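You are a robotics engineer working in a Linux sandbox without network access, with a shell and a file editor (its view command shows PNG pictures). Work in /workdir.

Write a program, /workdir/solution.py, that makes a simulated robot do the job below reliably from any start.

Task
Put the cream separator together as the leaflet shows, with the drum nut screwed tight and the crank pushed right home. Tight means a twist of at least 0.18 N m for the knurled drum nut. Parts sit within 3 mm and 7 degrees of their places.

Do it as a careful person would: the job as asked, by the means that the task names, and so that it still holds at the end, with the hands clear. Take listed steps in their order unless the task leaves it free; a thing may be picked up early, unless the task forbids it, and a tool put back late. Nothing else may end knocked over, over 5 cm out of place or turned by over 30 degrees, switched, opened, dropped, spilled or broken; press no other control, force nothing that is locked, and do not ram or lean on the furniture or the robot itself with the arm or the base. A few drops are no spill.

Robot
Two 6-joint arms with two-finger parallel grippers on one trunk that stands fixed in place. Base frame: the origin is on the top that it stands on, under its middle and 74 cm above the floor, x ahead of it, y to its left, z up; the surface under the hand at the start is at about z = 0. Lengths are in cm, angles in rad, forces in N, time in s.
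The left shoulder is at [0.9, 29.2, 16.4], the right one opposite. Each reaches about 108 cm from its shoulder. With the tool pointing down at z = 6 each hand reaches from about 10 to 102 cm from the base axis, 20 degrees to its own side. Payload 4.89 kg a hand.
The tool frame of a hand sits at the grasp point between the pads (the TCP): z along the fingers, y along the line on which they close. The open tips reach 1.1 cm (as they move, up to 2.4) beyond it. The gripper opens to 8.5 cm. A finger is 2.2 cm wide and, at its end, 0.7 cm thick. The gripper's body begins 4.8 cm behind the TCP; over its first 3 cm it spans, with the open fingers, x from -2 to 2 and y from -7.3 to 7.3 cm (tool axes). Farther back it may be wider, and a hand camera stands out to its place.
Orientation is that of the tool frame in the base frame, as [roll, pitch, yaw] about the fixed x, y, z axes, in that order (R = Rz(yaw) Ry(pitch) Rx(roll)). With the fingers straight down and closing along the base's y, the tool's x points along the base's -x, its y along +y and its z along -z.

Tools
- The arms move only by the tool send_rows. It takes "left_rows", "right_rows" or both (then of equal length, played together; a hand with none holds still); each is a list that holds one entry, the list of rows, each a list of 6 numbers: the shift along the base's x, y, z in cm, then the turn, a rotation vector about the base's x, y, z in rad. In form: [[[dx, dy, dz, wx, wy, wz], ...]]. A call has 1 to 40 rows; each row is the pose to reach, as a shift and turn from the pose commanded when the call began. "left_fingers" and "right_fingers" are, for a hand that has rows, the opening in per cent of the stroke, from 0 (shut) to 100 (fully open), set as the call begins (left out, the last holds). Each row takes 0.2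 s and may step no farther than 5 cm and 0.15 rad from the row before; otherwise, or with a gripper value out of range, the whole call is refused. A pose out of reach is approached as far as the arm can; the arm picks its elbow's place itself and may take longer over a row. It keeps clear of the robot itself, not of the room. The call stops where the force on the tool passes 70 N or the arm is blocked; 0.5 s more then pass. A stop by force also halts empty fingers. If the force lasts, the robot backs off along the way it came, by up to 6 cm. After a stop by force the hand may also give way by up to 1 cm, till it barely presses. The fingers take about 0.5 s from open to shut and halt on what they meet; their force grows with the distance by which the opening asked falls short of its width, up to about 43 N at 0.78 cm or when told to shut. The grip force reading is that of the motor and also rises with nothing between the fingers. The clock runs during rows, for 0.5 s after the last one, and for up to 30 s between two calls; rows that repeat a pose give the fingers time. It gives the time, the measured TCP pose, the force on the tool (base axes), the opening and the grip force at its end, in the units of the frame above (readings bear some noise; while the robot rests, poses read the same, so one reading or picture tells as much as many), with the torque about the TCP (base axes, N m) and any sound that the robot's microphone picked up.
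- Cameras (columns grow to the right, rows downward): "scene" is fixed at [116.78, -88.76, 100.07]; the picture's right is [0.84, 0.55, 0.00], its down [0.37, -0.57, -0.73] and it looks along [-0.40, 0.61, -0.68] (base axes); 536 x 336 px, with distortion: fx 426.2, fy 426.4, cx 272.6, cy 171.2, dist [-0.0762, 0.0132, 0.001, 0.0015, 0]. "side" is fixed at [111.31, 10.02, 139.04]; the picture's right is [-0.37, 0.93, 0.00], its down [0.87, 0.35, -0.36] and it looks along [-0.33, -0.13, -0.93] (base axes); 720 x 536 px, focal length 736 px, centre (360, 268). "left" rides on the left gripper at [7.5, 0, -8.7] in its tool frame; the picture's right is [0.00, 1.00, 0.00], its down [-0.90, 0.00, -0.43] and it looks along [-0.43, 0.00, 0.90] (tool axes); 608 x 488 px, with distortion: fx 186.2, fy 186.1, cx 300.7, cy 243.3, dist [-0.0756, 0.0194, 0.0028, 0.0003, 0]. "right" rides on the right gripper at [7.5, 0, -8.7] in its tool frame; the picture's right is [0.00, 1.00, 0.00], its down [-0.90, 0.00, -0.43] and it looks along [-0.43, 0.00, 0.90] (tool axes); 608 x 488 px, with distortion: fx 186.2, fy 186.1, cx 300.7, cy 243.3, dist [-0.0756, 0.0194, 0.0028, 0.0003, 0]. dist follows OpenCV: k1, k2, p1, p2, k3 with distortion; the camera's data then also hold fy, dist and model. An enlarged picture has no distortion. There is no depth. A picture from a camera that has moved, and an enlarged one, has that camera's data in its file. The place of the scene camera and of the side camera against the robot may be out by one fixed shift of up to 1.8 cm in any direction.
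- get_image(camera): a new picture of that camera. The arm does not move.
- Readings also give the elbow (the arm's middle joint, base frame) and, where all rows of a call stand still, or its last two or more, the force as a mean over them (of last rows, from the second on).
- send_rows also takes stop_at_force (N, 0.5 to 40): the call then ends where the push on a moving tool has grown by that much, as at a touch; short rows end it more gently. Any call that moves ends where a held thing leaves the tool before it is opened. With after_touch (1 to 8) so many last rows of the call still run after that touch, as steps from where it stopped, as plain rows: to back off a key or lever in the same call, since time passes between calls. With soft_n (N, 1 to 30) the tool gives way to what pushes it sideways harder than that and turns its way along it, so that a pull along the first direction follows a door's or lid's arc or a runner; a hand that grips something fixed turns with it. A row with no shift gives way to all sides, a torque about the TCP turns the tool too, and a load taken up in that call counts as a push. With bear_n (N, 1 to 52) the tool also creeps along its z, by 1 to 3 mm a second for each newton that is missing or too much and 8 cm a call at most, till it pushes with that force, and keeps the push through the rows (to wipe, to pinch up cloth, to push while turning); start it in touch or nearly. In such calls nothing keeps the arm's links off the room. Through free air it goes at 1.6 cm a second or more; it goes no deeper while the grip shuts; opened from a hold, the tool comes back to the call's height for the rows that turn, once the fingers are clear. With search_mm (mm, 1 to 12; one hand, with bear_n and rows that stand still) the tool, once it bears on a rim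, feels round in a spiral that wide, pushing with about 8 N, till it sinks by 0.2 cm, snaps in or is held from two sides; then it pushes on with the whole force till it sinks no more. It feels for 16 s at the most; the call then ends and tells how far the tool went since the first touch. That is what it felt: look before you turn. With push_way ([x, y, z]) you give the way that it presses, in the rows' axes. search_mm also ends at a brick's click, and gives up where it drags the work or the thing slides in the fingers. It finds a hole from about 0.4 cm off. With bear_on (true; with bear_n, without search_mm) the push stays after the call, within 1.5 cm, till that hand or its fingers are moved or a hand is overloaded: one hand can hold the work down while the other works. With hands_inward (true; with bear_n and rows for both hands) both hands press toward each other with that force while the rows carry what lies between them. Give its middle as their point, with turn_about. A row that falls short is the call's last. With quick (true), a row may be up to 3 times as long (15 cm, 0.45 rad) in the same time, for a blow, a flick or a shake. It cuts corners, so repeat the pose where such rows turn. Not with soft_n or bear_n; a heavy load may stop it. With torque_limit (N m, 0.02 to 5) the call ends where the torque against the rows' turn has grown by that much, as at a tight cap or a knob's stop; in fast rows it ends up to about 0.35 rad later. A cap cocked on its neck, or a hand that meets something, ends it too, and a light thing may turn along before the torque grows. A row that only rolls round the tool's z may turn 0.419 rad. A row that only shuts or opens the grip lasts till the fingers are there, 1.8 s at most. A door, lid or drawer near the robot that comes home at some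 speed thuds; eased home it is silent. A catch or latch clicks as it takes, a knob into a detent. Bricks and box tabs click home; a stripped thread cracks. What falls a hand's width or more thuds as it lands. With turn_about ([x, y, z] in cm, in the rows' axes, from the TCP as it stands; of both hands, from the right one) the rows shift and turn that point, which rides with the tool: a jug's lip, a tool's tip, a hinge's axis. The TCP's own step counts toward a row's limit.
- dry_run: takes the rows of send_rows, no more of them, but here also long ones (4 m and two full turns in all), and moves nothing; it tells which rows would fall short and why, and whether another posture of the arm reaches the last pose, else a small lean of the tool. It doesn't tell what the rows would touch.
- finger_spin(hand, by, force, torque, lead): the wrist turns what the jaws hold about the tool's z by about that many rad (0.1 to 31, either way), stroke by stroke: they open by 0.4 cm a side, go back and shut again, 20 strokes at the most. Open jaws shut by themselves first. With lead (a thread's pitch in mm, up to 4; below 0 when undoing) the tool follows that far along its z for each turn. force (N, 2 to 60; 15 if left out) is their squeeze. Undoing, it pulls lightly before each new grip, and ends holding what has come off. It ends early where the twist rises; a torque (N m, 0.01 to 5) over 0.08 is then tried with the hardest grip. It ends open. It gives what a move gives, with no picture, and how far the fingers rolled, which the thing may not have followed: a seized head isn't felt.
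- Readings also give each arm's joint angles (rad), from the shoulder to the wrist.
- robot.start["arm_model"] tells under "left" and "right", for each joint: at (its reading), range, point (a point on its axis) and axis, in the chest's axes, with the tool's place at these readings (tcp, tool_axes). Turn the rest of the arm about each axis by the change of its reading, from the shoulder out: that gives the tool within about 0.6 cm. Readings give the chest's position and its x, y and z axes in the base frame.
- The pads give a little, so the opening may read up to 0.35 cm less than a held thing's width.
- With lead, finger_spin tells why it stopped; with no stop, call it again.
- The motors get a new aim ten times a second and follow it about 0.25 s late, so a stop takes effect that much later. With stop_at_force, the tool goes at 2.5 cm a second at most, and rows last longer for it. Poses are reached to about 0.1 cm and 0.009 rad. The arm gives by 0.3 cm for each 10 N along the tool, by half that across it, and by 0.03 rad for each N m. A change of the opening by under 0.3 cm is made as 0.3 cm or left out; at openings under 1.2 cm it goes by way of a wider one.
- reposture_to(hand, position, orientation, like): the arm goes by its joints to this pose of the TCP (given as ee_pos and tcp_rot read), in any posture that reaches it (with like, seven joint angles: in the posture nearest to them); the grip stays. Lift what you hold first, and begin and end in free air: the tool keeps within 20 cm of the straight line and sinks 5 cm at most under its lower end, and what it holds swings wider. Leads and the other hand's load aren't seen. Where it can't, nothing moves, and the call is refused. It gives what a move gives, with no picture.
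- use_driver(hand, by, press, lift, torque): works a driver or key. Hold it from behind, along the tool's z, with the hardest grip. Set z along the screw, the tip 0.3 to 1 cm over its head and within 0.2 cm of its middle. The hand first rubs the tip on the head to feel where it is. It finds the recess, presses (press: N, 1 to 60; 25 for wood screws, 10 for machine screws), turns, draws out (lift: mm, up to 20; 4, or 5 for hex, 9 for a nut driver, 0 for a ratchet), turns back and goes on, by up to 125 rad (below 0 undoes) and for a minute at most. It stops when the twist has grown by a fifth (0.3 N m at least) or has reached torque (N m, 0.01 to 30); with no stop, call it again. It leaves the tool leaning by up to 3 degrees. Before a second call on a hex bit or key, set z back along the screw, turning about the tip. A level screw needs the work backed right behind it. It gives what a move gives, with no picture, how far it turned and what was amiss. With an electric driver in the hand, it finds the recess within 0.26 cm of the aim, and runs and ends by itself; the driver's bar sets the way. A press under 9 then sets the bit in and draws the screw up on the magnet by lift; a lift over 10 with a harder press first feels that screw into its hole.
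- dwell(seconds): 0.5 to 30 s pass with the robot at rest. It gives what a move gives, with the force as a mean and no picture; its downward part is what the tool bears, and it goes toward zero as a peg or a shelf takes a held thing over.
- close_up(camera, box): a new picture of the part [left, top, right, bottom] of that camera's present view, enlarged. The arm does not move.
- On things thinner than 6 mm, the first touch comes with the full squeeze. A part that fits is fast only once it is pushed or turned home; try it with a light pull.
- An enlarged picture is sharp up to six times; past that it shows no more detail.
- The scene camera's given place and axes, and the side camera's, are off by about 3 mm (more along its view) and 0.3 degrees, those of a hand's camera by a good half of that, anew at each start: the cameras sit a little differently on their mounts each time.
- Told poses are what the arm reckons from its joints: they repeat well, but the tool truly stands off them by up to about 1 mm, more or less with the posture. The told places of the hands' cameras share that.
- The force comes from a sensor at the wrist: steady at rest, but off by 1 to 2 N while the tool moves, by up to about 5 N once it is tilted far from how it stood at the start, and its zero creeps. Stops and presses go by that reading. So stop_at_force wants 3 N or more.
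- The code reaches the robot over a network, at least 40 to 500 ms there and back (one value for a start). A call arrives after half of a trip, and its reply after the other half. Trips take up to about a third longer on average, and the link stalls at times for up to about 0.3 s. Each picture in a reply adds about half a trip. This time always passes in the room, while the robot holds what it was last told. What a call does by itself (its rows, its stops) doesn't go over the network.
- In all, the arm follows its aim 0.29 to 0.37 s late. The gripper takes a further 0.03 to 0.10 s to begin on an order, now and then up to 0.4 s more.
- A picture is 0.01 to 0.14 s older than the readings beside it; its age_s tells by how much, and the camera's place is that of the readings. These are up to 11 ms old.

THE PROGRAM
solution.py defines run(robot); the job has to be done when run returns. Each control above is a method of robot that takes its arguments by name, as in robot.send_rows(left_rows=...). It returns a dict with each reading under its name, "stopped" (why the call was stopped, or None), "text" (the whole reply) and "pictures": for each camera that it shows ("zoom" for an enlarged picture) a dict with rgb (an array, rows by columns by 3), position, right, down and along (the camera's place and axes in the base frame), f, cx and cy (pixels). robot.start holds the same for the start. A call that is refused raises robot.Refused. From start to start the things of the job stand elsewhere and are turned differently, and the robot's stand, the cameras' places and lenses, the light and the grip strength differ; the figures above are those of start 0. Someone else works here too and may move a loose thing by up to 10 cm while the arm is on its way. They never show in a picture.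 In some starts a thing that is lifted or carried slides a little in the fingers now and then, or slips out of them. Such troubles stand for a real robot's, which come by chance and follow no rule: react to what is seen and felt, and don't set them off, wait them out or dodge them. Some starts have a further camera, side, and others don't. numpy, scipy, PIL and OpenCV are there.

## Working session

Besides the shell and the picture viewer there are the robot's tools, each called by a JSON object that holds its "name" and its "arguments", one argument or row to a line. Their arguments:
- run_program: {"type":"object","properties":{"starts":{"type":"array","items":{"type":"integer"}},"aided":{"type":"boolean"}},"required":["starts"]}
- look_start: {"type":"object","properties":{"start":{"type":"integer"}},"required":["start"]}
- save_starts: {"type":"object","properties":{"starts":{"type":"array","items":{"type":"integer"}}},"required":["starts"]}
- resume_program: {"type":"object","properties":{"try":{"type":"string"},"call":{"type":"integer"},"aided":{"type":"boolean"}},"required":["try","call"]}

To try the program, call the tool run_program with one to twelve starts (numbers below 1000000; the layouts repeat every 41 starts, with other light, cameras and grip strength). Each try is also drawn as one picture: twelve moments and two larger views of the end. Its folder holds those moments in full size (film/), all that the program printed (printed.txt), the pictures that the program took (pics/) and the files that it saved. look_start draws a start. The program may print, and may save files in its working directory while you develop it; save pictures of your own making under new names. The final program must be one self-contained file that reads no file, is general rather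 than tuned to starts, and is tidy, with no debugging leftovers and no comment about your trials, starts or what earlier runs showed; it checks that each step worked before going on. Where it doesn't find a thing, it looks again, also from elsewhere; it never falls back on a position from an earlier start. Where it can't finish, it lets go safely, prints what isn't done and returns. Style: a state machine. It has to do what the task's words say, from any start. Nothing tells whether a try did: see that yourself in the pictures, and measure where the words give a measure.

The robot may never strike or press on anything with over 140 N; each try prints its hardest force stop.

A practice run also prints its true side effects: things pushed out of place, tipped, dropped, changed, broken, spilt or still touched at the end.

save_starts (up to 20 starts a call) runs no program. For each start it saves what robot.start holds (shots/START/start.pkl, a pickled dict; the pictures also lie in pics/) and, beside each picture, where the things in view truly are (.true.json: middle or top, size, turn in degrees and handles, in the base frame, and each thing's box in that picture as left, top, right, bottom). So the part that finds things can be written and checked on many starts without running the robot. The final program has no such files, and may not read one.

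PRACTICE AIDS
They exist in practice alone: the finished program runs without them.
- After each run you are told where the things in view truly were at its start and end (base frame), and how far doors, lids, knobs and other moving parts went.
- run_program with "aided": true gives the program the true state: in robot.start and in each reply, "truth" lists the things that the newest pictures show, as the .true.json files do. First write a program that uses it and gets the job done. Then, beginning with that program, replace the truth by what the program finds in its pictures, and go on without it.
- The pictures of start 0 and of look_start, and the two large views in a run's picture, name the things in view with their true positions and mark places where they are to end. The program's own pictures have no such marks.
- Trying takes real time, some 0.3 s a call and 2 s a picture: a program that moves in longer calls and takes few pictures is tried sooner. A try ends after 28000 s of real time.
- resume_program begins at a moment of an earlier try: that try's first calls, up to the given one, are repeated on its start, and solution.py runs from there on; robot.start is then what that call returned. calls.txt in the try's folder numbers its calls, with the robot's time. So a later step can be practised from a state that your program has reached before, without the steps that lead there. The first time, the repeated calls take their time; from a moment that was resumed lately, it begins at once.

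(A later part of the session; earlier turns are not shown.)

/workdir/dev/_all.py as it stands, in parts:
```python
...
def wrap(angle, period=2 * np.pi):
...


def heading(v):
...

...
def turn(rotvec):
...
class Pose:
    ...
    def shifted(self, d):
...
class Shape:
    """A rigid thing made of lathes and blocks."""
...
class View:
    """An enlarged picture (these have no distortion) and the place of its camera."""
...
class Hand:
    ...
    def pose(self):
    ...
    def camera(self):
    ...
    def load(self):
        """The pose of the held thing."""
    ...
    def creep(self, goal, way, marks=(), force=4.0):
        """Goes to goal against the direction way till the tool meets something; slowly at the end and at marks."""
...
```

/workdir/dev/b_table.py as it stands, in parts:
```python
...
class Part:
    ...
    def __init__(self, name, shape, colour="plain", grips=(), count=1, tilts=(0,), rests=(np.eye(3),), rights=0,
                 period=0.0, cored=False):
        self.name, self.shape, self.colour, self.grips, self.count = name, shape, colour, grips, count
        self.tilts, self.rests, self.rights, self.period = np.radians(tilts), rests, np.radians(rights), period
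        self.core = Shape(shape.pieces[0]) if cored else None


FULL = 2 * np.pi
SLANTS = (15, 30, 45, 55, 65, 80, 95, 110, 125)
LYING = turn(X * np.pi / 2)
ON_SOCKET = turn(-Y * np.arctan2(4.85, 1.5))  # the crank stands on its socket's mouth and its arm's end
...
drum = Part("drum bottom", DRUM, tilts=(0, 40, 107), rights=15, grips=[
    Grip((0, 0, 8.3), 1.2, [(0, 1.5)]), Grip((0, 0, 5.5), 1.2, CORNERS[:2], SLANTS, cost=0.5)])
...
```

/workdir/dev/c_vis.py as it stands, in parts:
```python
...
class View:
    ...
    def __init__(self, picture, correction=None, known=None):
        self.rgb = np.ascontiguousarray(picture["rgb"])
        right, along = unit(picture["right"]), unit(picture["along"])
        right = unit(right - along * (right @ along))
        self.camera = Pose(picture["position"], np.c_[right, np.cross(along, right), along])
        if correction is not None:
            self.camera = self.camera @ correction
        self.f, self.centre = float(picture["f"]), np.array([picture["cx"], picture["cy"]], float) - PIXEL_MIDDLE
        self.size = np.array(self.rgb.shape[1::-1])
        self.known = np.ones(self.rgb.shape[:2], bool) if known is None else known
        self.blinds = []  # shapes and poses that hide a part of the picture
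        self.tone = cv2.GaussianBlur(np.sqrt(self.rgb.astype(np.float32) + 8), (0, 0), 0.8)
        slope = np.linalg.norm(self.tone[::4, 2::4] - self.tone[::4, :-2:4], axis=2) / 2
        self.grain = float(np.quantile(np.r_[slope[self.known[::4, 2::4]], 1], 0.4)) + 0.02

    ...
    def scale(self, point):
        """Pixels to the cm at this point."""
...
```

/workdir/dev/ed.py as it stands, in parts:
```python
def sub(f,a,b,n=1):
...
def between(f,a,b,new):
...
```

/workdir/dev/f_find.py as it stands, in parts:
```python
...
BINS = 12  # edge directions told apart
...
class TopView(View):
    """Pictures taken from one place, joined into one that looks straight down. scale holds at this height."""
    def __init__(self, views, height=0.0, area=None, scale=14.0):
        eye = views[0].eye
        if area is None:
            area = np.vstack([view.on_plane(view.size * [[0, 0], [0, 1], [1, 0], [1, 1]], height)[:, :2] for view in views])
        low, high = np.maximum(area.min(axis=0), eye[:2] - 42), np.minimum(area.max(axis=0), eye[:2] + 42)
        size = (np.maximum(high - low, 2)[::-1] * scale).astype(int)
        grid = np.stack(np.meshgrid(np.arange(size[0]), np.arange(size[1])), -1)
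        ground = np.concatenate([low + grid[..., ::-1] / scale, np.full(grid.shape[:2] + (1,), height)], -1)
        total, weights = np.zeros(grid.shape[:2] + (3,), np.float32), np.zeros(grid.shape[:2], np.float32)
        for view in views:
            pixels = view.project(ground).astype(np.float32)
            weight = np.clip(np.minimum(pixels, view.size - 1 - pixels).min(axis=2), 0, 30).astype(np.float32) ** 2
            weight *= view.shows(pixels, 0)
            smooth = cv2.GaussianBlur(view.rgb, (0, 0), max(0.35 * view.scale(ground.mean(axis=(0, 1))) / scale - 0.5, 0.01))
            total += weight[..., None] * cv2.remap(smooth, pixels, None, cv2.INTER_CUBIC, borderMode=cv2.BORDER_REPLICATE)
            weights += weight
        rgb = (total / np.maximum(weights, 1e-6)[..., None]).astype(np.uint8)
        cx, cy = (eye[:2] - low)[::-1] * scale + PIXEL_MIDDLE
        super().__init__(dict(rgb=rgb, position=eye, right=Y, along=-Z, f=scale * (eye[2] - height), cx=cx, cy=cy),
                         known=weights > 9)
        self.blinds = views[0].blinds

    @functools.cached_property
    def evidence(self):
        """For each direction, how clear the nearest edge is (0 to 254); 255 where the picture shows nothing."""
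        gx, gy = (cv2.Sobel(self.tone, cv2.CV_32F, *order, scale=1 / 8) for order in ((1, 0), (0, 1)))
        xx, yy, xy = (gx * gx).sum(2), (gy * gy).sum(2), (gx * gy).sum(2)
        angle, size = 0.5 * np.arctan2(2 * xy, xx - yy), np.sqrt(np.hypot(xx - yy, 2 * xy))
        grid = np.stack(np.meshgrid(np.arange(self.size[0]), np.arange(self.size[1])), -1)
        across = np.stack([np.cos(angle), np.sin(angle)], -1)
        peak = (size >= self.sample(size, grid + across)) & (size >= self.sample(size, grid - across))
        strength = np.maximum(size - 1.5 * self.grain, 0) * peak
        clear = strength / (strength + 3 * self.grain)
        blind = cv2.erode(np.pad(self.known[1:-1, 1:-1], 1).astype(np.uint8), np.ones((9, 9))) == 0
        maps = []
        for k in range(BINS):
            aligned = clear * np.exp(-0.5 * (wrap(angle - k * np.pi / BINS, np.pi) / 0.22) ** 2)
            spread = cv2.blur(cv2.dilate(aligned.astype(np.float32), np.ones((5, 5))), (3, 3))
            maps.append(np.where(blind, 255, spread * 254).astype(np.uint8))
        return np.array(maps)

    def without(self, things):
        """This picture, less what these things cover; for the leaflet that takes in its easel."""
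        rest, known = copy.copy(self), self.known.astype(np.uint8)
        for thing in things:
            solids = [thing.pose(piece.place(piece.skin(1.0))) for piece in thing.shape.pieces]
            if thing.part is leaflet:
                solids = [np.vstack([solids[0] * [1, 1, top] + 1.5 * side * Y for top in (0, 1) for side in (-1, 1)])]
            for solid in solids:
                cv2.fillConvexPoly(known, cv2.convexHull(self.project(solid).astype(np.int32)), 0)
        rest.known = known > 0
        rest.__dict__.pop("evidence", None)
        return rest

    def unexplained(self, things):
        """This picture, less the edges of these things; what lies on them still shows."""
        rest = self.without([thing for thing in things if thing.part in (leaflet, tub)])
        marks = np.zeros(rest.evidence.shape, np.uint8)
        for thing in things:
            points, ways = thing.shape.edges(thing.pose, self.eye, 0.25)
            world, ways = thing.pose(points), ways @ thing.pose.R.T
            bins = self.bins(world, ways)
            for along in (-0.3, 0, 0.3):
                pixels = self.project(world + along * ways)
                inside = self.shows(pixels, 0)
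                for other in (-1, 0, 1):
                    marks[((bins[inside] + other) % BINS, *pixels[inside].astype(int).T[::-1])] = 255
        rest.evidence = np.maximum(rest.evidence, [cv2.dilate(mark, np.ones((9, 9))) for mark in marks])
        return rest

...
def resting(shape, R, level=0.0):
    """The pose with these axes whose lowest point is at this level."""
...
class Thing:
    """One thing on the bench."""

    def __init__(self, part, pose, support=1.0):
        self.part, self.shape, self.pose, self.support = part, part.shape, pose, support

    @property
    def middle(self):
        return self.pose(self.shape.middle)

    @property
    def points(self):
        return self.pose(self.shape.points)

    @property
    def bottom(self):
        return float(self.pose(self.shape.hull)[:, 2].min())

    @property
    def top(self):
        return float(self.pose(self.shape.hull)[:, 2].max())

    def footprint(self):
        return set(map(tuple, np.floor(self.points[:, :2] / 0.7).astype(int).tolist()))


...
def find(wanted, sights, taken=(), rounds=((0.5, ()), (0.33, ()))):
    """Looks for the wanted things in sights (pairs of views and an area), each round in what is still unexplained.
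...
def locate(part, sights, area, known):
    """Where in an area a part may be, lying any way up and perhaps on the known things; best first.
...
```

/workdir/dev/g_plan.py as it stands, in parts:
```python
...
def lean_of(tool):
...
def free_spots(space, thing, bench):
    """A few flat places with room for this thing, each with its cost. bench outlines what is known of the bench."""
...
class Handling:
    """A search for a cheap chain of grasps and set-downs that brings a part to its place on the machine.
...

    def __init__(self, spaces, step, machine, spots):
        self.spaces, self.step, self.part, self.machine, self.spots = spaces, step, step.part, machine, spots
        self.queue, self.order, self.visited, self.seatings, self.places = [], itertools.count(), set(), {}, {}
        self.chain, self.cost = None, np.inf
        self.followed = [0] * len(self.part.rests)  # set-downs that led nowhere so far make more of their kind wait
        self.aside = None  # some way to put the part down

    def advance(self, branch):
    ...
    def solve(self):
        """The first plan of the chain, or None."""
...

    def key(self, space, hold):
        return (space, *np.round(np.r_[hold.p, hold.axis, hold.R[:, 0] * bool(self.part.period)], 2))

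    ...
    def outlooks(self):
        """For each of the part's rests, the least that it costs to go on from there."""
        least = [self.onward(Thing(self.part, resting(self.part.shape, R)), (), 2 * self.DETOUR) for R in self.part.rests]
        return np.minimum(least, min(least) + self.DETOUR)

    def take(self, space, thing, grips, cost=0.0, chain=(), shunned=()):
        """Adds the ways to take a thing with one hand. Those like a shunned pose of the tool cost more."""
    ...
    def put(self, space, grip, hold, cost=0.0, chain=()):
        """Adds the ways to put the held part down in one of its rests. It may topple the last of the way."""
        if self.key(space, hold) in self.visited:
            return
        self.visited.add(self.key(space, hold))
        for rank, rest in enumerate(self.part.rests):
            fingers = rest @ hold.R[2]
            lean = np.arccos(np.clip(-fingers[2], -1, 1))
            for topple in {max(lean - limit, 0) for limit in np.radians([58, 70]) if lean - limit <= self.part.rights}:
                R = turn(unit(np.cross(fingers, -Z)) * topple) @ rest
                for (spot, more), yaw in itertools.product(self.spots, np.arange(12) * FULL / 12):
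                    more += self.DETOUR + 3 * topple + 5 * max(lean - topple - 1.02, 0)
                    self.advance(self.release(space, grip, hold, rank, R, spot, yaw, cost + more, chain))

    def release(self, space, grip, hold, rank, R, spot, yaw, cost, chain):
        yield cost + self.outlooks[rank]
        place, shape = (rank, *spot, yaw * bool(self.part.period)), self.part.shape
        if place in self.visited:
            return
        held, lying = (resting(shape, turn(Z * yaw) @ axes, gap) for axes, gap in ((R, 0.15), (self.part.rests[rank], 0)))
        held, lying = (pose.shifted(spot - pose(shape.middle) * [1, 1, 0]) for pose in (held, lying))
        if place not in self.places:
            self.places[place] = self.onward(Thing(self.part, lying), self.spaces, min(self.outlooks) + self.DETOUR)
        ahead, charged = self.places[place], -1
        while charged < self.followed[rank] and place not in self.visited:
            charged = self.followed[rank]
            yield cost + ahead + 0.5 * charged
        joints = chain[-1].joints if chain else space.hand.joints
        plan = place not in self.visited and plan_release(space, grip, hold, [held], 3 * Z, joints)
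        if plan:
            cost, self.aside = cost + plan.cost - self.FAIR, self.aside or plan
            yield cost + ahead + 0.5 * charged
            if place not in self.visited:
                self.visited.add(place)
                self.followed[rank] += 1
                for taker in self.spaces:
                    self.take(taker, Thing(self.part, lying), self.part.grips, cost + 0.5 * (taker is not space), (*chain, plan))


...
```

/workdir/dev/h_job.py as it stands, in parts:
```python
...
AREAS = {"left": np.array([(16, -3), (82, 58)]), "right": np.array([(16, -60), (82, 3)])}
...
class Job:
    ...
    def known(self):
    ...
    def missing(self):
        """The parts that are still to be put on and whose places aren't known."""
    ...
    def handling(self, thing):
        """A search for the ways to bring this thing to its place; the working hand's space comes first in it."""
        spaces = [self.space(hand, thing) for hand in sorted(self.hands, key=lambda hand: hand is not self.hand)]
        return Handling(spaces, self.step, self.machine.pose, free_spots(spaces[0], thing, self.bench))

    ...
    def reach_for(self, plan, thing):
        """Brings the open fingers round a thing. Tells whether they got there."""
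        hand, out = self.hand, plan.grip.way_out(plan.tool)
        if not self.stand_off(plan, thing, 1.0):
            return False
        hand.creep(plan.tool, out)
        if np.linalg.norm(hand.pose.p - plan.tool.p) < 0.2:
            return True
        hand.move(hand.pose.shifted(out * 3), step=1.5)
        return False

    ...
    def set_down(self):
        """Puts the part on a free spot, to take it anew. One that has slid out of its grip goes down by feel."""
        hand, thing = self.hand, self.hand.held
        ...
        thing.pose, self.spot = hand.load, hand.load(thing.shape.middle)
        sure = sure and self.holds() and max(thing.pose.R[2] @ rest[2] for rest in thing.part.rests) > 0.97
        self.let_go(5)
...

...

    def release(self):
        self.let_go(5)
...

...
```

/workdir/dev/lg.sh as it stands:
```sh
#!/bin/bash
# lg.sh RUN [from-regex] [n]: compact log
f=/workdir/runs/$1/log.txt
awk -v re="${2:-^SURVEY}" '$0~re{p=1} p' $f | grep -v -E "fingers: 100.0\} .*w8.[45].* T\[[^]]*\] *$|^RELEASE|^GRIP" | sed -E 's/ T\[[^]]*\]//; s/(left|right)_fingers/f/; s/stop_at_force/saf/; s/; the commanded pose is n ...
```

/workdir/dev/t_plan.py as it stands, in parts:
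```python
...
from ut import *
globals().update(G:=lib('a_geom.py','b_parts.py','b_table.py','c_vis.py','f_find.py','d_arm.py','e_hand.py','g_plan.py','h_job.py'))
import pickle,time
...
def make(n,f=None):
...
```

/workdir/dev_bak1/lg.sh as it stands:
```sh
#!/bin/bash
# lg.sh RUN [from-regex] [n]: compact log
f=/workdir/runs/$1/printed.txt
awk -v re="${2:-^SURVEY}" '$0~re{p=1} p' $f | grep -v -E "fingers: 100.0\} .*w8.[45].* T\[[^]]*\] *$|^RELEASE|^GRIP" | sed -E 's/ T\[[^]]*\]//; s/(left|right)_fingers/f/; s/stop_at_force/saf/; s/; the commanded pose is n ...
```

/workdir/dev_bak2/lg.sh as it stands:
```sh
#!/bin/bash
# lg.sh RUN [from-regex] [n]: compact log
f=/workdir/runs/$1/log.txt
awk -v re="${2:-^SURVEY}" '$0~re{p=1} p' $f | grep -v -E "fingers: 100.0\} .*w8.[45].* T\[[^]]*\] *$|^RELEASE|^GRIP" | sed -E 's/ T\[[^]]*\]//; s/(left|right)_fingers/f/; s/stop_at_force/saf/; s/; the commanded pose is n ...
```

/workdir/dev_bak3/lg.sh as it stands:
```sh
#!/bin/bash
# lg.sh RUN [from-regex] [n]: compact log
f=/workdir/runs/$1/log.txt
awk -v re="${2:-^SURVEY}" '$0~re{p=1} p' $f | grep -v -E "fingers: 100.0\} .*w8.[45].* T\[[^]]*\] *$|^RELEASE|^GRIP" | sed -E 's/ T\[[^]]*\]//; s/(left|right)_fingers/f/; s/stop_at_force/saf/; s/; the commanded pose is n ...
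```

{"name": "run_program", "arguments": {
  "starts": [0,3,7,12,13,20,21,25,28,31,34,38],
  "aided": true
}}

```text
start 0: the program ran to its end; ended at 670 s after 266 calls; force stops 0; side effects: none; picture: runs/036_start0/film.png
truly, at the start (base frame, cm): separator stand middle [50.5, 7.9, 5.2], turned -86.0 degrees; drum bottom middle [29.4, -34.7, 4.9], turned 5.0 degrees; drum seal middle [39.4, -30.2, 1.9], turned 90.0 degrees; milk distributor middle [39.4, -21.8, 3.1], turned 90.0 degrees; cone disc middle [69.4, -41.7, 1.3], turned -25.0 degrees; cone disc middle [64.6, -30.2, 2.5], turned 90.0 degrees; cone disc middle [64.6, -21.8, 2.5], turned 90.0 degrees; cone disc middle [63.3, -3.6, 0.8], turned 178.0 degrees; cone disc middle [60.8, -42.4, 1.6], turned 70.0 degrees; cone disc middle [56.2, -30.2, 2.5], turned 90.0 degrees; cone disc middle [56.2, -21.8, 2.5], turned 90.0 degrees; brass cone middle [66.8, 5.6, 1.1], turned 143.0 degrees; drum hood middle [39.4, -13.4, 4.0], turned 90.0 degrees; milk float middle [47.5, -27.5, 1.8], turned -82.0 degrees; milk stopper middle [47.8, -21.8, 4.6], turned 90.0 degrees; separator crank middle [47.9, -13.5, 1.8], turned 90.0 degrees
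truly, at the end (base frame, cm): separator stand middle [50.5, 7.9, 5.2], turned -86.0 degrees; drum bottom middle [50.4, 10.2, 10.7], turned 3.0 degrees; drum seal middle [50.5, 10.2, 7.8], turned 97.0 degrees; milk distributor middle [50.5, 10.2, 10.3], turned 115.0 degrees; cone disc middle [50.5, 10.2, 11.8], turned 24.0 degrees; cone disc middle [50.5, 10.2, 10.9], turned 138.0 degrees; cone disc middle [50.5, 10.2, 9.9], turned 116.0 degrees; cone disc middle [50.5, 10.2, 8.9], turned -157.0 degrees; cone disc middle [50.5, 10.2, 11.3], turned 120.0 degrees; cone disc middle [50.5, 10.2, 10.4], turned 140.0 degrees; cone disc middle [50.5, 10.2, 9.4], turned 116.0 degrees; brass cone middle [50.5, 10.2, 12.6], turned 146.0 degrees; drum hood middle [39.5, -13.3, 4.0], turned 92.0 degrees; milk float middle [47.5, -27.5, 1.8], turned -82.0 degrees; milk stopper middle [47.8, -21.8, 4.6], turned 90.0 degrees; separator crank middle [47.9, -13.5, 1.8], turned 90.0 degrees
seal: the fingers missed it
hood: it has left the fingers
crash se for t in self.loose}; _recheck(self,sights); DEV['quiet']=False |                                                               ~~~~~~~~^^^^^^^^^^^^^ |   File "solution.py", line 1853, in recheck |     fit = fit_shape(thing.shape, thing.pose, views, (0.03, 0.03, 0.03, 0.01, 0.01, 0.01), beside(thing, self.known), (0.07,)) |   File "solution.py", line 2278, in fit_shape |     if not isinstance(views[0],TopView) and not DEV.get('quiet'): |                       ~~~~~^^^ | IndexError: list index out of range |

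start 3: the simulator could not run this start; take another

start 7: the simulator could not run this start; take another

start 12: the simulator could not run this start; take another

start 13: the simulator could not run this start; take another

start 20: the program ran to its end; ended at 219 s after 60 calls; force stops 0; side effects: none; picture: runs/036_start20/film.png
truly, at the start (base frame, cm): separator stand middle [54.8, 6.5, 5.2], turned 90.0 degrees; drum bottom middle [31.0, -31.6, 2.0], turned -160.0 degrees; drum seal middle [44.4, -25.2, 1.9], turned 90.0 degrees; milk distributor middle [44.4, -16.8, 3.1], turned 90.0 degrees; cone disc middle [74.3, -34.7, 1.5], turned -1.0 degrees; cone disc middle [69.6, -25.2, 2.5], turned 90.0 degrees; cone disc middle [69.6, -16.8, 2.5], turned 90.0 degrees; cone disc middle [67.0, 6.4, 0.8], turned 102.0 degrees; cone disc middle [61.2, -33.6, 2.5], turned 90.0 degrees; cone disc middle [61.2, -25.2, 2.5], turned 90.0 degrees; cone disc middle [61.2, -16.8, 2.5], turned 90.0 degrees; brass cone middle [59.8, 22.7, 1.1], turned -86.0 degrees; drum hood middle [44.4, -8.4, 4.0], turned 90.0 degrees; milk float middle [52.8, -25.2, 1.8], turned 90.0 degrees; milk stopper middle [52.1, -39.1, 0.9], turned -103.0 degrees; separator crank middle [52.9, -8.5, 1.8], turned 90.0 degrees
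truly, at the end (base frame, cm): separator stand middle [54.8, 6.5, 5.2], turned 90.0 degrees; drum bottom middle [31.5, -30.6, 2.0], turned 131.0 degrees; drum seal middle [44.4, -25.2, 1.9], turned 90.0 degrees; milk distributor middle [44.4, -16.8, 3.1], turned 90.0 degrees; cone disc middle [74.3, -34.7, 1.5], turned -1.0 degrees; cone disc middle [69.6, -25.2, 2.5], turned 90.0 degrees; cone disc middle [69.6, -16.8, 2.5], turned 90.0 degrees; cone disc middle [67.0, 6.4, 0.8], turned 102.0 degrees; cone disc middle [61.2, -33.6, 2.5], turned 90.0 degrees; cone disc middle [61.2, -25.2, 2.5], turned 90.0 degrees; cone disc middle [61.2, -16.8, 2.5], turned 90.0 degrees; brass cone middle [59.8, 22.7, 1.1], turned -86.0 degrees; drum hood middle [44.4, -8.4, 4.0], turned 90.0 degrees; milk float middle [52.8, -25.2, 1.8], turned 90.0 degrees; milk stopper middle [52.1, -39.1, 0.9], turned -103.0 degrees; separator crank middle [52.9, -8.5, 1.8], turned 90.0 degrees
drum bottom: there is no room to take it
crash se for t in self.loose}; _recheck(self,sights); DEV['quiet']=False |                                                               ~~~~~~~~^^^^^^^^^^^^^ |   File "solution.py", line 1853, in recheck |     fit = fit_shape(thing.shape, thing.pose, views, (0.03, 0.03, 0.03, 0.01, 0.01, 0.01), beside(thing, self.known), (0.07,)) |   File "solution.py", line 2278, in fit_shape |     if not isinstance(views[0],TopView) and not DEV.get('quiet'): |                       ~~~~~^^^ | IndexError: list index out of range |

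start 21: the program ran to its end; ended at 179 s after 66 calls; force stops 0; side effects: none; picture: runs/036_start21/film.png
truly, at the start (base frame, cm): separator stand middle [53.9, -3.5, 5.2], turned 91.0 degrees; drum bottom middle [30.6, -47.9, 2.0], turned 67.0 degrees; drum seal middle [44.6, -38.8, 1.9], turned 90.0 degrees; milk distributor middle [46.4, -31.4, 3.1], turned -25.0 degrees; cone disc middle [73.1, -51.9, 1.3], turned 75.0 degrees; cone disc middle [75.3, -43.6, 1.4], turned -112.0 degrees; cone disc middle [73.8, -31.2, 1.6], turned 78.0 degrees; cone disc middle [71.5, -14.7, 0.8], turned -153.0 degrees; cone disc middle [59.0, -52.0, 1.5], turned -48.0 degrees; cone disc middle [61.4, -38.8, 2.5], turned 90.0 degrees; cone disc middle [61.4, -30.4, 2.5], turned 90.0 degrees; brass cone middle [66.7, -0.9, 1.1], turned 4.0 degrees; drum hood middle [44.5, -22.0, 4.0], turned 90.0 degrees; milk float middle [53.4, -36.3, 1.8], turned -161.0 degrees; milk stopper middle [53.0, -30.4, 4.6], turned 90.0 degrees; separator crank middle [53.0, -22.1, 1.8], turned 90.0 degrees
truly, at the end (base frame, cm): separator stand middle [53.9, -3.5, 5.2], turned 91.0 degrees; drum bottom middle [30.6, -47.9, 2.0], turned 67.0 degrees; drum seal middle [44.6, -38.8, 1.9], turned 90.0 degrees; milk distributor middle [46.4, -31.4, 3.1], turned -25.0 degrees; cone disc middle [73.1, -51.9, 1.3], turned 75.0 degrees; cone disc middle [75.3, -43.6, 1.4], turned -112.0 degrees; cone disc middle [73.8, -31.2, 1.6], turned 78.0 degrees; cone disc middle [71.5, -14.7, 0.8], turned -153.0 degrees; cone disc middle [59.0, -52.0, 1.5], turned -48.0 degrees; cone disc middle [61.4, -38.8, 2.5], turned 90.0 degrees; cone disc middle [61.4, -30.4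, 2.5], turned 90.0 degrees; brass cone middle [66.7, -0.9, 1.1], turned 4.0 degrees; drum hood middle [44.5, -22.0, 4.0], turned 90.0 degrees; milk float middle [53.4, -36.3, 1.8], turned -161.0 degrees; milk stopper middle [53.0, -30.4, 4.6], turned 90.0 degrees; separator crank middle [53.0, -22.1, 1.8], turned 90.0 degrees
drum bottom: there is no room to take it
crash se for t in self.loose}; _recheck(self,sights); DEV['quiet']=False |                                                               ~~~~~~~~^^^^^^^^^^^^^ |   File "solution.py", line 1853, in recheck |     fit = fit_shape(thing.shape, thing.pose, views, (0.03, 0.03, 0.03, 0.01, 0.01, 0.01), beside(thing, self.known), (0.07,)) |   File "solution.py", line 2278, in fit_shape |     if not isinstance(views[0],TopView) and not DEV.get('quiet'): |                       ~~~~~^^^ | IndexError: list index out of range |

start 25: the simulator could not run this start; take another

start 28: the program ran to its end; ended at 135 s after 63 calls; force stops 0; side effects: none; picture: runs/036_start28/film.png
truly, at the start (base frame, cm): separator stand middle [44.7, 5.9, 5.2], turned -25.0 degrees; drum bottom middle [25.9, -42.3, 4.6], turned 20.0 degrees; drum seal middle [34.4, -30.2, 1.9], turned 90.0 degrees; milk distributor middle [36.7, -21.3, 3.1], turned -110.0 degrees; cone disc middle [59.6, -38.6, 2.5], turned 90.0 degrees; cone disc middle [59.6, -30.2, 2.5], turned 90.0 degrees; cone disc middle [59.6, -21.8, 2.5], turned 90.0 degrees; cone disc middle [55.1, -14.1, 1.6], turned 143.0 degrees; cone disc middle [50.2, -42.1, 1.6], turned 90.0 degrees; cone disc middle [51.2, -30.2, 2.5], turned 90.0 degrees; cone disc middle [51.2, -21.8, 2.5], turned 90.0 degrees; brass cone middle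 [60.7, -0.2, 1.1], turned 7.0 degrees; drum hood middle [33.3, -7.5, 3.7], turned -87.0 degrees; milk float middle [43.5, -34.6, 1.8], turned -8.0 degrees; milk stopper middle [44.3, -24.0, 1.4], turned -36.0 degrees; separator crank middle [42.9, -13.5, 1.8], turned 90.0 degrees
truly, at the end (base frame, cm): separator stand middle [44.7, 5.9, 5.2], turned -25.0 degrees; drum bottom middle [56.1, 15.2, 4.9], turned -90.0 degrees; drum seal middle [34.4, -30.2, 1.9], turned 90.0 degrees; milk distributor middle [36.7, -21.3, 3.1], turned -110.0 degrees; cone disc middle [59.6, -38.6, 2.5], turned 90.0 degrees; cone disc middle [59.6, -30.2, 2.5], turned 90.0 degrees; cone disc middle [59.6, -21.8, 2.5], turned 90.0 degrees; cone disc middle [55.1, -14.1, 1.6], turned 143.0 degrees; cone disc middle [50.2, -42.1, 1.6], turned 90.0 degrees; cone disc middle [51.2, -30.2, 2.5], turned 90.0 degrees; cone disc middle [51.2, -21.8, 2.5], turned 90.0 degrees; brass cone middle [60.7, -0.2, 1.1], turned 7.0 degrees; drum hood middle [33.3, -7.5, 3.7], turned -87.0 degrees; milk float middle [43.5, -34.6, 1.8], turned -8.0 degrees; milk stopper middle [44.3, -24.0, 1.4], turned -36.0 degrees; separator crank middle [42.9, -13.5, 1.8], turned 90.0 degrees
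crash ecent call last): |   File "solution.py", line 2328, in run |     try: _run(robot) |          ~~~~^^^^^^^ |   File "solution.py", line 2265, in run |     Job(robot).run() |     ~~~~~~~~~~~~~~^^ |   File "solution.py", line 1655, in run |     state = getattr(self, state.name.lower())() |   File "solution.py", line 2303, in g |     s=f(self) |   File "solution.py", line 2052, in set_down |     self.loose += [thing] * sure |                   ~~~~~~~~^~~~~~ | TypeError: can't multiply sequence by non-int of type 'numpy.bool' |

start 31: the program ran to its end; ended at 246 s after 74 calls; force stops 0; side effects: none; picture: runs/036_start31/film.png
truly, at the start (base frame, cm): separator stand middle [62.5, 14.5, 5.2], turned 1.0 degrees; drum bottom middle [36.5, -30.7, 4.6], turned 178.0 degrees; drum seal middle [44.4, -20.2, 1.9], turned 90.0 degrees; milk distributor middle [47.3, -13.5, 3.1], turned -87.0 degrees; cone disc middle [73.2, -33.0, 1.3], turned -79.0 degrees; cone disc middle [69.6, -20.2, 2.5], turned 90.0 degrees; cone disc middle [69.6, -11.8, 2.5], turned 90.0 degrees; cone disc middle [68.1, 30.6, 1.3], turned -20.0 degrees; cone disc middle [57.5, -33.7, 1.4], turned -127.0 degrees; cone disc middle [61.2, -20.2, 2.5], turned 90.0 degrees; cone disc middle [61.2, -11.8, 2.5], turned 90.0 degrees; brass cone middle [61.2, -3.4, 2.8], turned 90.0 degrees; drum hood middle [44.4, -3.4, 4.0], turned 90.0 degrees; milk float middle [53.2, -19.0, 1.8], turned -10.0 degrees; milk stopper middle [54.7, -10.4, 1.4], turned 36.0 degrees; separator crank middle [52.9, -3.5, 1.8], turned 90.0 degrees
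truly, at the end (base frame, cm): separator stand middle [62.5, 14.5, 5.2], turned 1.0 degrees; drum bottom middle [48.0, 6.9, 4.9], turned -88.0 degrees; drum seal middle [44.4, -20.2, 1.9], turned 90.0 degrees; milk distributor middle [47.3, -13.5, 3.1], turned -87.0 degrees; cone disc middle [73.2, -33.0, 1.3], turned -79.0 degrees; cone disc middle [69.6, -20.2, 2.5], turned 90.0 degrees; cone disc middle [69.6, -11.8, 2.5], turned 90.0 degrees; cone disc middle [68.1, 30.6, 1.3], turned -20.0 degrees; cone disc middle [57.5, -33.7, 1.4], turned -127.0 degrees; cone disc middle [61.2, -20.2, 2.5], turned 90.0 degrees; cone disc middle [61.2, -11.8, 2.5], turned 90.0 degrees; brass cone middle [61.2, -3.4, 2.8], turned 90.0 degrees; drum hood middle [44.4, -3.4, 4.0], turned 90.0 degrees; milk float middle [53.2, -19.0, 1.8], turned -10.0 degrees; milk stopper middle [54.7, -10.4, 1.4], turned 36.0 degrees; separator crank middle [52.9, -3.5, 1.8], turned 90.0 degrees
drum bottom: the fingers missed it
crash ecent call last): |   File "solution.py", line 2328, in run |     try: _run(robot) |          ~~~~^^^^^^^ |   File "solution.py", line 2265, in run |     Job(robot).run() |     ~~~~~~~~~~~~~~^^ |   File "solution.py", line 1655, in run |     state = getattr(self, state.name.lower())() |   File "solution.py", line 2303, in g |     s=f(self) |   File "solution.py", line 2052, in set_down |     self.loose += [thing] * sure |                   ~~~~~~~~^~~~~~ | TypeError: can't multiply sequence by non-int of type 'numpy.bool' |

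start 34: the simulator could not run this start; take another

start 38: the program did not end by itself; ended at 78 s after 50 calls; force stops 0; side effects: none; picture: runs/036_start38/film.png
truly, at the start (base frame, cm): separator stand middle [55.9, 5.7, 5.2], turned 91.0 degrees; drum bottom middle [33.4, -41.7, 4.9], turned -91.0 degrees; drum seal middle [44.4, -30.2, 1.9], turned 90.0 degrees; milk distributor middle [37.1, -28.1, 2.3], turned -89.0 degrees; cone disc middle [71.1, -44.5, 1.3], turned -63.0 degrees; cone disc middle [74.6, -31.6, 1.5], turned 105.0 degrees; cone disc middle [69.6, -21.8, 2.5], turned 90.0 degrees; cone disc middle [67.7, 12.5, 0.8], turned 118.0 degrees; cone disc middle [58.7, -44.1, 1.4], turned 20.0 degrees; cone disc middle [61.2, -30.2, 2.5], turned 90.0 degrees; cone disc middle [61.2, -21.8, 2.5], turned 90.0 degrees; brass cone middle [67.2, -6.0, 1.1], turned -87.0 degrees; drum hood middle [44.1, -12.6, 4.0], turned 6.0 degrees; milk float middle [52.8, -30.2, 1.8], turned 90.0 degrees; milk stopper middle [55.3, -35.7, 1.4], turned 150.0 degrees; separator crank middle [52.9, -13.5, 1.8], turned 90.0 degrees
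truly, at the end (base frame, cm): separator stand middle [55.9, 5.7, 5.2], turned 91.0 degrees; drum bottom middle [33.4, -41.7, 4.9], turned -91.0 degrees; drum seal middle [44.4, -30.2, 1.9], turned 90.0 degrees; milk distributor middle [37.1, -28.1, 2.3], turned -89.0 degrees; cone disc middle [71.1, -44.5, 1.3], turned -63.0 degrees; cone disc middle [74.6, -31.6, 1.5], turned 105.0 degrees; cone disc middle [69.6, -21.8, 2.5], turned 90.0 degrees; cone disc middle [67.7, 12.5, 0.8], turned 118.0 degrees; cone disc middle [58.7, -44.1, 1.4], turned 20.0 degrees; cone disc middle [61.2, -30.2, 2.5], turned 90.0 degrees; cone disc middle [61.2, -21.8, 2.5], turned 90.0 degrees; brass cone middle [67.2, -6.0, 1.1], turned -87.0 degrees; drum hood middle [44.1, -12.6, 4.0], turned 6.0 degrees; milk float middle [52.8, -30.2, 1.8], turned 90.0 degrees; milk stopper middle [55.3, -35.7, 1.4], turned 150.0 degrees; separator crank middle [52.9, -13.5, 1.8], turned 90.0 degrees
```

```bash
free -m; nproc; cat /sys/fs/cgroup/memory.max /sys/fs/cgroup/memory.peak /sys/fs/cgroup/memory.events 2>/dev/null | tr '\n' ' '; df -h /workdir /tmp | tail -2; du -sh /workdir/runs; ls -d /workdir/runs/036*; cd /workdir/runs; tail -n 5 036_start38/log.txt | cut -c1-200; cat 036_start38/printed.txt | tail -5; ps aux --sort=-rss | head -5 | cut -c1-150
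```

```text
               total        used        free      shared  buff/cache   available
Mem:            3984         363        3626          13         221        3621
Swap:              0           0           0
2
/dev/vda        252G  3.9G   78G   5% /
/dev/vda        252G  3.9G   78G   5% /
1.9G	/workdir/runs
/workdir/runs/036_start0
/workdir/runs/036_start12
/workdir/runs/036_start13
/workdir/runs/036_start20
/workdir/runs/036_start21
/workdir/runs/036_start25
/workdir/runs/036_start28
/workdir/runs/036_start3
/workdir/runs/036_start31
/workdir/runs/036_start34
/workdir/runs/036_start38
/workdir/runs/036_start7
    c41  {right_fingers: 100.0} -> [55.95, 3.24, 14.94] w8.52 F[0.9, -0.1, 0.3] T[0.02, 0.13, 0.0]  
    c43  {right_fingers: 100.0} -> [55.97, 3.28, 14.98] w8.52 F[0.4, 0.3, -0.3] T[-0.04, 0.05, 0.0]  
    c45  {right_fingers: 100.0} -> [55.89, 3.33, 27.0] w8.52 F[0.3, 0.3, -0.7] T[-0.04, 0.03, -0.03]  
    c47  {right_fingers: 100.0} -> [56.03, 3.27, 26.96] w8.52 F[-0.1, 0.6, -0.9] T[-0.07, -0.01, 0.0]  
    c49  {right_fingers: 100.0} -> [55.87, 3.39, 14.97] w8.52 F[0.7, -0.6, 0.1] T[0.09, 0.08, 0.0]  
USER       PID %CPU %MEM    VSZ   RSS TTY      STAT START   TIME COMMAND
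root         1  0.3  0.3  66188 14240 ?        S<Ll Dec27   1:33 /process_api --firecracker-init --addr 0.0.0.0:2024 --max-ws-buffer-size 32768 --bloc
agent     9394  0.0  0.1   7112  4196 ?        R    07:31   0:00 ps aux --sort=-rss
agent      445  0.0  0.0   6236  3500 ?        Ss   Dec27   0:00 bash /dev/fd/3
```

```bash
cd /workdir/dev; for s in 20 31; do echo == $s; W=250 ./lg.sh 036_start$s "^SURVEY" 60 | cut -c1-250; done
```

```text
== 20
SURVEY drum bottom right t=0 c0
 calib right [-0.11,0.0,-0.09] [-0.08,-0.0,0.02]
 calib left [-0.04,0.06,-0.15] [0.14,0.07,0.03]
 stand [54.78,4.26,0.0] y90 t0.0 0.43; leaflet [37.11,5.26,0.07] y2 t0.0 0.33; mat [56.88,39.35,0.02] y-0 t0.0 0.43; tray [44.33,-25.13,0.02] y0 t0.0 0.45; tub [32.97,62.38,-0.0] y1 t0.0 0.23; pedestal [44.33,-25.13,0.02] y0 t0.0 1.00; seal [44.39,-2
CHOOSE drum bottom right t=160 c50
DRAG drum bottom right t=160 c50
 c51  {f: 0.0} -> [30.58,-31.39,7.58] w0.00 F[0.0,-0.2,-0.1]  
 c52  {saf: 3.0} -> [30.58,-31.37,5.19] w0.00 F[-0.3,0.2,1.1]  
 c53  {bear_n: 4.0,soft_n: 8.0} -> [32.58,-27.94,4.53] w0.00 F[0.5,-0.5,0.4]  
drum bottom: there is no room to take it
HUNT drum bottom right t=203 c54
crash se for t in self.loose}; _recheck(self,sights); DEV['quiet']=False |                                                               ~~~~~~~~^^^^^^^^^^^^^ |   File "solution.py",line 1853,in recheck |     fit = fit_shape(thing.shape,thing.pose,vi
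== 31
SURVEY drum bottom right t=0 c0
 calib right [0.04,-0.18,0.43] [0.18,0.19,0.08]
 calib left [-0.19,0.12,0.23] [0.13,-0.02,0.04]
 stand [60.15,14.39,-0.06] y1 t0.0 0.38; leaflet [37.28,13.24,-0.01] y-0 t0.0 0.30; mat [56.9,44.68,0.05] y-0 t0.0 0.50; tray [44.23,-20.22,0.03] y-0 t0.0 0.47; tub [33.3,67.53,-0.0] y-1 t0.0 0.13; pedestal [44.23,-20.22,0.03] y-0 t0.0 1.00; seal [44
CHOOSE drum bottom right t=132 c50
 plan left cost 8.93 lean 24 [35.34,-30.59,6.53] j [1.1,0.8,1.3,2.3,1.9,1.0] cpu 1.8
APPROACH drum bottom left t=168 c51
 c52  {f: 25.88} -> [32.39,-30.4,12.87] w2.23 F[1.3,0.7,0.2]  
 fit drum bottom s0.70 n369 d[0.3,0.16,-0.02] -> [39.79,-30.62,0.78] y-93 t39.7 err [0.17,0.2,-0.05] t40 #0
 fit drum bottom s0.59 n743 d[-0.04,0.01,0.02] -> [39.75,-30.61,0.8] y-93 t39.8 err [0.12,0.2,-0.03] t40 #1
 plan left cost 8.37 lean 25 [35.55,-30.46,6.5] j [1.1,0.8,1.3,2.3,2.0,1.0] cpu 1.0
 c56  {f: 25.88} -> [33.68,-30.44,10.58] w2.23 F[1.4,1.0,-0.1]  
 c57  {saf: 4.0} -> [34.42,-30.41,8.91] w2.23 F[0.2,-0.1,-0.2]  
drum bottom: the fingers missed it
CHOOSE drum bottom left t=188 c58
 plan left cost 8.59 lean 25 [35.55,-30.46,6.5] j [1.1,0.8,1.3,2.3,2.0,-2.1] cpu 1.1
APPROACH drum bottom left t=188 c58
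 c59  {f: 25.88} -> [32.67,-30.38,12.97] w2.23 F[0.8,0.5,-0.4]  
 c60  {f: 25.88} -> [32.61,-30.46,12.94] w2.23 F[0.2,0.5,-0.6]  
 fit drum bottom s0.66 n372 d[0.03,0.04,-0.04] -> [39.78,-30.57,0.76] y-93 t39.7 err [0.15,0.18,-0.07] t40 #2
 fit drum bottom s0.55 n754 d[-0.01,-0.02,-0.01] -> [39.78,-30.59,0.75] y-93 t39.6 err [0.15,0.16,-0.07] t40 #3
 plan left cost 8.83 lean 25 [35.59,-30.52,6.46] j [1.1,0.8,1.3,2.3,2.0,-2.1] cpu 1.2
 c65  {f: 25.88} -> [34.72,-28.77,10.87] w2.23 F[-1.2,0.5,0.1]  
 c66  {f: 25.88} -> [33.73,-30.43,10.51] w2.23 F[-0.2,0.8,0.1]  
 c67  {saf: 4.0} -> [35.53,-30.55,6.49] w2.23 F[0.3,0.3,-0.2]  
 c68  {f: 0.0} -> [35.52,-30.54,6.49] w1.16 F[0.2,0.5,0.0]  
CARRY drum bottom left t=231 c69
 plan left cost 8.83 lean 25 [35.59,-30.52,6.46] j [1.1,0.8,1.3,2.3,2.0,-2.1] cpu 0.0
SET_DOWN drum bottom left t=231 c69
 fit drum bottom s0.66 n314 d[0.08,-0.5,-0.13] -> [47.98,6.59,2.05] y-0 t3.9 err [0.08,0.13,-0.06] t4 #4
 c72  {saf: 3.0} -> [47.97,7.48,7.26] w1.16 F[-0.8,-0.6,0.4] load [48.03,7.09,-0.05] y0 t0.1 
 c73  {f: 25.88} -> [47.97,7.49,7.25] w2.15 F[-0.7,-0.5,0.2] load [48.03,7.1,-0.06] y0 t0.1 
crash ecent call last): |   File "solution.py",line 2328,in run |     try: _run(robot) |          ~~~~^^^^^^^ |   File "solution.py",line 2265,in run |     Job(robot).run() |     ~~~~~~~~~~~~~~^^ |   File "solution.py",line 1655,in run |     state = 
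```

```bash
cd /workdir/runs/036_start31; sed -n '57,59p' calls.txt | cut -c1-700; grep "^    c57" log.txt; cd /workdir/dev; cat > t_mem.py <<'EOF'
from t_plan import *
import resource
def m(s): print(s,resource.getrusage(resource.RUSAGE_SELF).ru_maxrss//1024,'MB %.1fs'%time.process_time(),flush=True)
m('start')
d='/workdir/runs/036_start31'; J=make(31,d+'/found.pkl')
fs=sorted(glob.glob(d+'/pics/*_zoom.png'))[1:17]
V=[View(load(f)) for f in fs]; m('views')
T=[TopView(V[i:i+4]) for i in (0,4,8,12)]; m('tops'); print(T[0].size)
for t in T: t.evidence
m('evid')
J.loose=[]
r=find(J.missing(),[(T[:2],AREAS['left']),(T[2:],AREAS['right'])],J.known); m('find %d'%len(r))
r=locate(disc,[V[8:12],V[12:]],AREAS['right'],J.known+r[1:]); m('locate')
EOF
python3 t_mem.py
```

```text
57 185.9 s send_rows
58 188.0 s send_rows
59 195.7 s send_rows
    c57  {stop_at_force: 4.0} -> [34.42, -30.41, 8.91] w2.23 F[0.2, -0.1, -0.2] T[-0.02, -0.07, -0.01]  
start 82 MB 0.4s
views 169 MB 0.7s
tops 398 MB 3.3s
[1176  850]
evid 400 MB 4.4s
find 20 425 MB 32.6s
locate 538 MB 52.9s
```

View /workdir/runs/036_start20/pics/021_zoom.png

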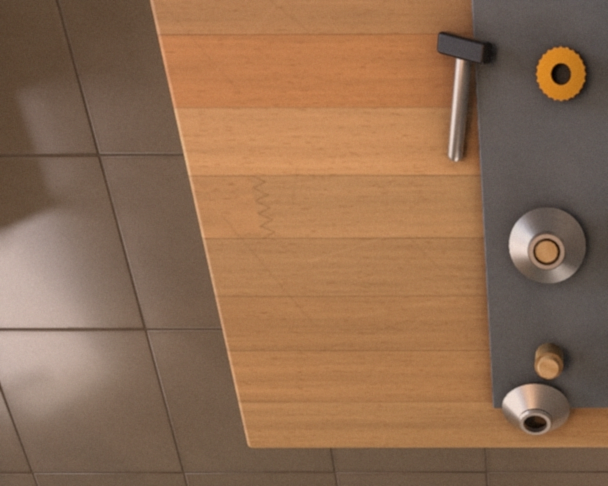

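```bash
cd /workdir/dev; python3 - <<'EOF'
from ed import *
f='c_vis.py'
between(f,'        self.tone = cv2.GaussianBlur','    @property\n    def eye','''
    @functools.cached_property
    def tone(self):
        return cv2.GaussianBlur(cv2.sqrt(self.rgb + np.float32(8)), (0, 0), 0.8)

    @functools.cached_property
    def grain(self):
        slope = np.linalg.norm(self.tone[::4, 2::4] - self.tone[::4, :-2:4], axis=2) / 2
        return float(np.quantile(np.r_[slope[self.known[::4, 2::4]], 1], 0.4)) + 0.02

''')
f='f_find.py'
between(f,'        size = (np.maximum(high','        cx, cy = ','''        size = tuple((np.maximum(high - low, 2)[::-1] * scale).astype(int).tolist())
        total, weights = np.zeros(size[::-1] + (3,), np.float32), np.zeros(size[::-1], np.float32)
        for view in views:
            lens = np.array([[view.f, 0, view.centre[0]], [0, view.f, view.centre[1]], [0, 0, 1]])
            warp = lens @ view.camera.R.T @ np.c_[Y / scale, X / scale, np.r_[low, height] - view.eye]
            inner = cv2.distanceTransform(np.pad(view.known[1:-1, 1:-1], 1).astype(np.uint8), cv2.DIST_C, 3)
            weight = cv2.warpPerspective(np.minimum(inner, 30) ** 2, warp, size, flags=cv2.WARP_INVERSE_MAP | cv2.INTER_LINEAR)
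            blur = 0.35 * view.scale(np.r_[(low + high) / 2, height]) / scale - 0.5
            total += weight[..., None] * cv2.warpPerspective(
                cv2.GaussianBlur(view.rgb, (0, 0), max(blur, 0.01)), warp, size,
                flags=cv2.WARP_INVERSE_MAP | cv2.INTER_CUBIC, borderMode=cv2.BORDER_REPLICATE)
            weights += weight
        rgb = (total / np.maximum(weights, 1e-6)[..., None]).astype(np.uint8)
''')
between(f,'        gx, gy = (cv2.Sobel','    def without','''        gx, gy = (cv2.Sobel(self.tone, cv2.CV_32F, *order, scale=1 / 8) for order in ((1, 0), (0, 1)))
        stretch, shear = (gx * gx - gy * gy).sum(2), 2 * (gx * gy).sum(2)
        del gx, gy
        angle, size = 0.5 * np.arctan2(shear, stretch), np.sqrt(np.hypot(stretch, shear))
        rows, columns = np.indices(size.shape, np.float32)
        strength = np.maximum(size - 1.5 * self.grain, 0)
        for side in (-1, 1):
            strength *= size >= cv2.remap(size, columns + side * np.cos(angle), rows + side * np.sin(angle), cv2.INTER_LINEAR)
        clear = strength / (strength + 3 * self.grain)
        maps = np.empty((BINS, *size.shape), np.uint8)
        for k in range(BINS):
            aligned = clear * np.exp(-0.5 * (wrap(angle - k * np.pi / BINS, np.pi) / 0.22) ** 2)
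            maps[k] = 254 * cv2.blur(cv2.dilate(aligned, np.ones((5, 5))), (3, 3))
        maps[:, cv2.erode(np.pad(self.known[1:-1, 1:-1], 1).astype(np.uint8), np.ones((9, 9))) == 0] = 255
        return maps

''')
sub(f,'''        rest.evidence = np.maximum(rest.evidence, [cv2.dilate(mark, np.ones((9, 9))) for mark in marks])
''','''        for evidence, mark in zip(rest.evidence, marks):
            evidence |= cv2.dilate(mark, np.ones((9, 9)))
''')
f='h_job.py'
sub(f,'self.loose += [thing] * sure','self.loose += [thing] if sure else []')
sub(f,'''        hand.creep(plan.tool, out)
        if np.linalg.norm(hand.pose.p - plan.tool.p) < 0.2:
            return True
''','''        for force in (4.0, 5.0):
            hand.creep(plan.tool, out, force=force)
            if np.linalg.norm(hand.pose.p - plan.tool.p) < 0.2:
                return True
''')
sub(f,'return Handling(spaces, self.step, self.machine.pose, free_spots(spaces[0], thing, self.bench))','return Handling(spaces, self.step, self.machine.pose, thing.pose.R, free_spots(spaces[0], thing, self.bench))')
f='g_plan.py'
sub(f,'def __init__(self, spaces, step, machine, spots):','def __init__(self, spaces, step, machine, axes, spots):')
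sub(f,'''        self.followed = [0] * len(self.part.rests)''','''        self.rests = [*self.part.rests, *([] if self.part.at_rest(axes) else [axes])]  # it may be moved as it lies
        self.followed = [0] * len(self.rests)''')
sub(f,'for R in self.part.rests]','for R in self.rests]')
sub(f,'''        for rank, rest in enumerate(self.part.rests):
            fingers = rest @ hold.R[2]
''','''        for rank, rest in enumerate(self.rests):
            if not self.part.period:
                rest = rest @ turn(Z * (heading(-rest[2]) - heading(hold.R[2])))
            fingers, rights = rest @ hold.R[2], self.part.rights * (rest[2, 2] > 0.99)
''')
sub(f,'if lean - limit <= self.part.rights}','if lean - limit <= rights}')
sub(f,'''                    self.advance(self.release(space, grip, hold, rank, R, spot, yaw, cost + more, chain))''','''                    held, lying = (resting(self.part.shape, turn(Z * yaw) @ axes, gap) for axes, gap in ((R, 0.15), (rest, 0)))
                    held, lying = (pose.shifted(spot - pose(self.part.shape.middle) * [1, 1, 0]) for pose in (held, lying))
                    self.advance(self.release(space, grip, hold, rank, held, lying, cost + more, chain))''')
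between(f,'    def release(self','        if place not in self.places','''    def release(self, space, grip, hold, rank, held, lying, cost, chain):
        yield cost + self.outlooks[rank]
        place = self.key(rank, lying)
''')
sub(f,'''    def key(self, space, hold):
        return (space, *np.round(np.r_[hold.p, hold.axis, hold.R[:, 0] * bool(self.part.period)], 2))''','''    def key(self, label, pose):
        return (label, *np.round(np.r_[pose.p, pose.axis, pose.R[:, 0] * bool(self.part.period)], 2))''')
sub('b_table.py','''        self.core = Shape(shape.pieces[0]) if cored else None
''','''        self.core = Shape(shape.pieces[0]) if cored else None

    def at_rest(self, R):
        """Whether the part lies in one of its rests with these axes."""
        return any(R[2] @ rest[2] > 0.97 if self.period else abs(R[2, 2] - rest[2, 2]) < 0.03 for rest in self.rests)
''')
sub('h_job.py','max(thing.pose.R[2] @ rest[2] for rest in thing.part.rests) > 0.97','thing.part.at_rest(thing.pose.R)')
sub('z_dev.py','if not isinstance(views[0],TopView) and','if views and not isinstance(views[0],TopView) and')
EOF
python3 t_mem.py
cat > t_drum.py <<'EOF'
from t_plan import *
for n in (20,21,28,31):
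    J=make(n,f'/workdir/runs/036_start{n}/found.pkl'); t=[t for t in J.loose if t.part is drum][0]; t0=time.time()
    S=J.handling(t)
    for r,sp in enumerate(S.spaces): S.take(sp,t,drum.grips,.5*r)
    S.solve(); print(n,np.round(t.pose.p,1),np.round(t.pose.axis,2),'%.0fs'%(time.time()-t0),round(S.cost,1),S.chain and [(p.hand.side,round(p.cost,1),round(np.degrees(lean_of(p.tool))),np.round(p.tool.p).tolist()) for p in S.chain])
EOF
python3 t_drum.py
```

```text
start 82 MB 0.4s
views 108 MB 0.5s
tops 168 MB 1.4s
[1176  850]
evid 288 MB 2.5s
find 20 314 MB 31.4s
locate 381 MB 47.3s
20 [ 35.4 -32.9   3.5] [-0.91  0.28 -0.3 ] 6s 22.2 [('left', np.float64(0.3), 2, [30.0, -31.0, 3.0]), ('left', np.float64(0.9), 2, [48.0, 20.0, 4.0]), ('left', np.float64(0.2), 53, [50.0, 21.0, 3.0]), ('left', np.float64(1.3), 55, [48.0, 19.0, 7.0]), ('left', np.float64(0.1), 0, [48.0, 20.0, 9.0])]
21 [ 35.1 -48.    3.5] [-0.95  0.04 -0.3 ] 1s inf None
28 [ 28.7 -41.3   0.8] [-0.6  -0.22  0.77] 4s 11.2 [('right', np.float64(1.1), 16, [26.0, -42.0, 7.0]), ('right', np.float64(1.1), 55, [56.0, 14.0, 7.0]), ('right', np.float64(0.2), 0, [56.0, 15.0, 9.0])]
31 [ 39.5 -30.8   0.8] [-0.63  0.03  0.77] 2s 9.2 [('right', np.float64(0.2), 6, [36.0, -31.0, 7.0]), ('right', np.float64(0.6), 45, [49.0, 7.0, 7.0]), ('right', np.float64(0.1), 0, [48.0, 7.0, 9.0])]
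```

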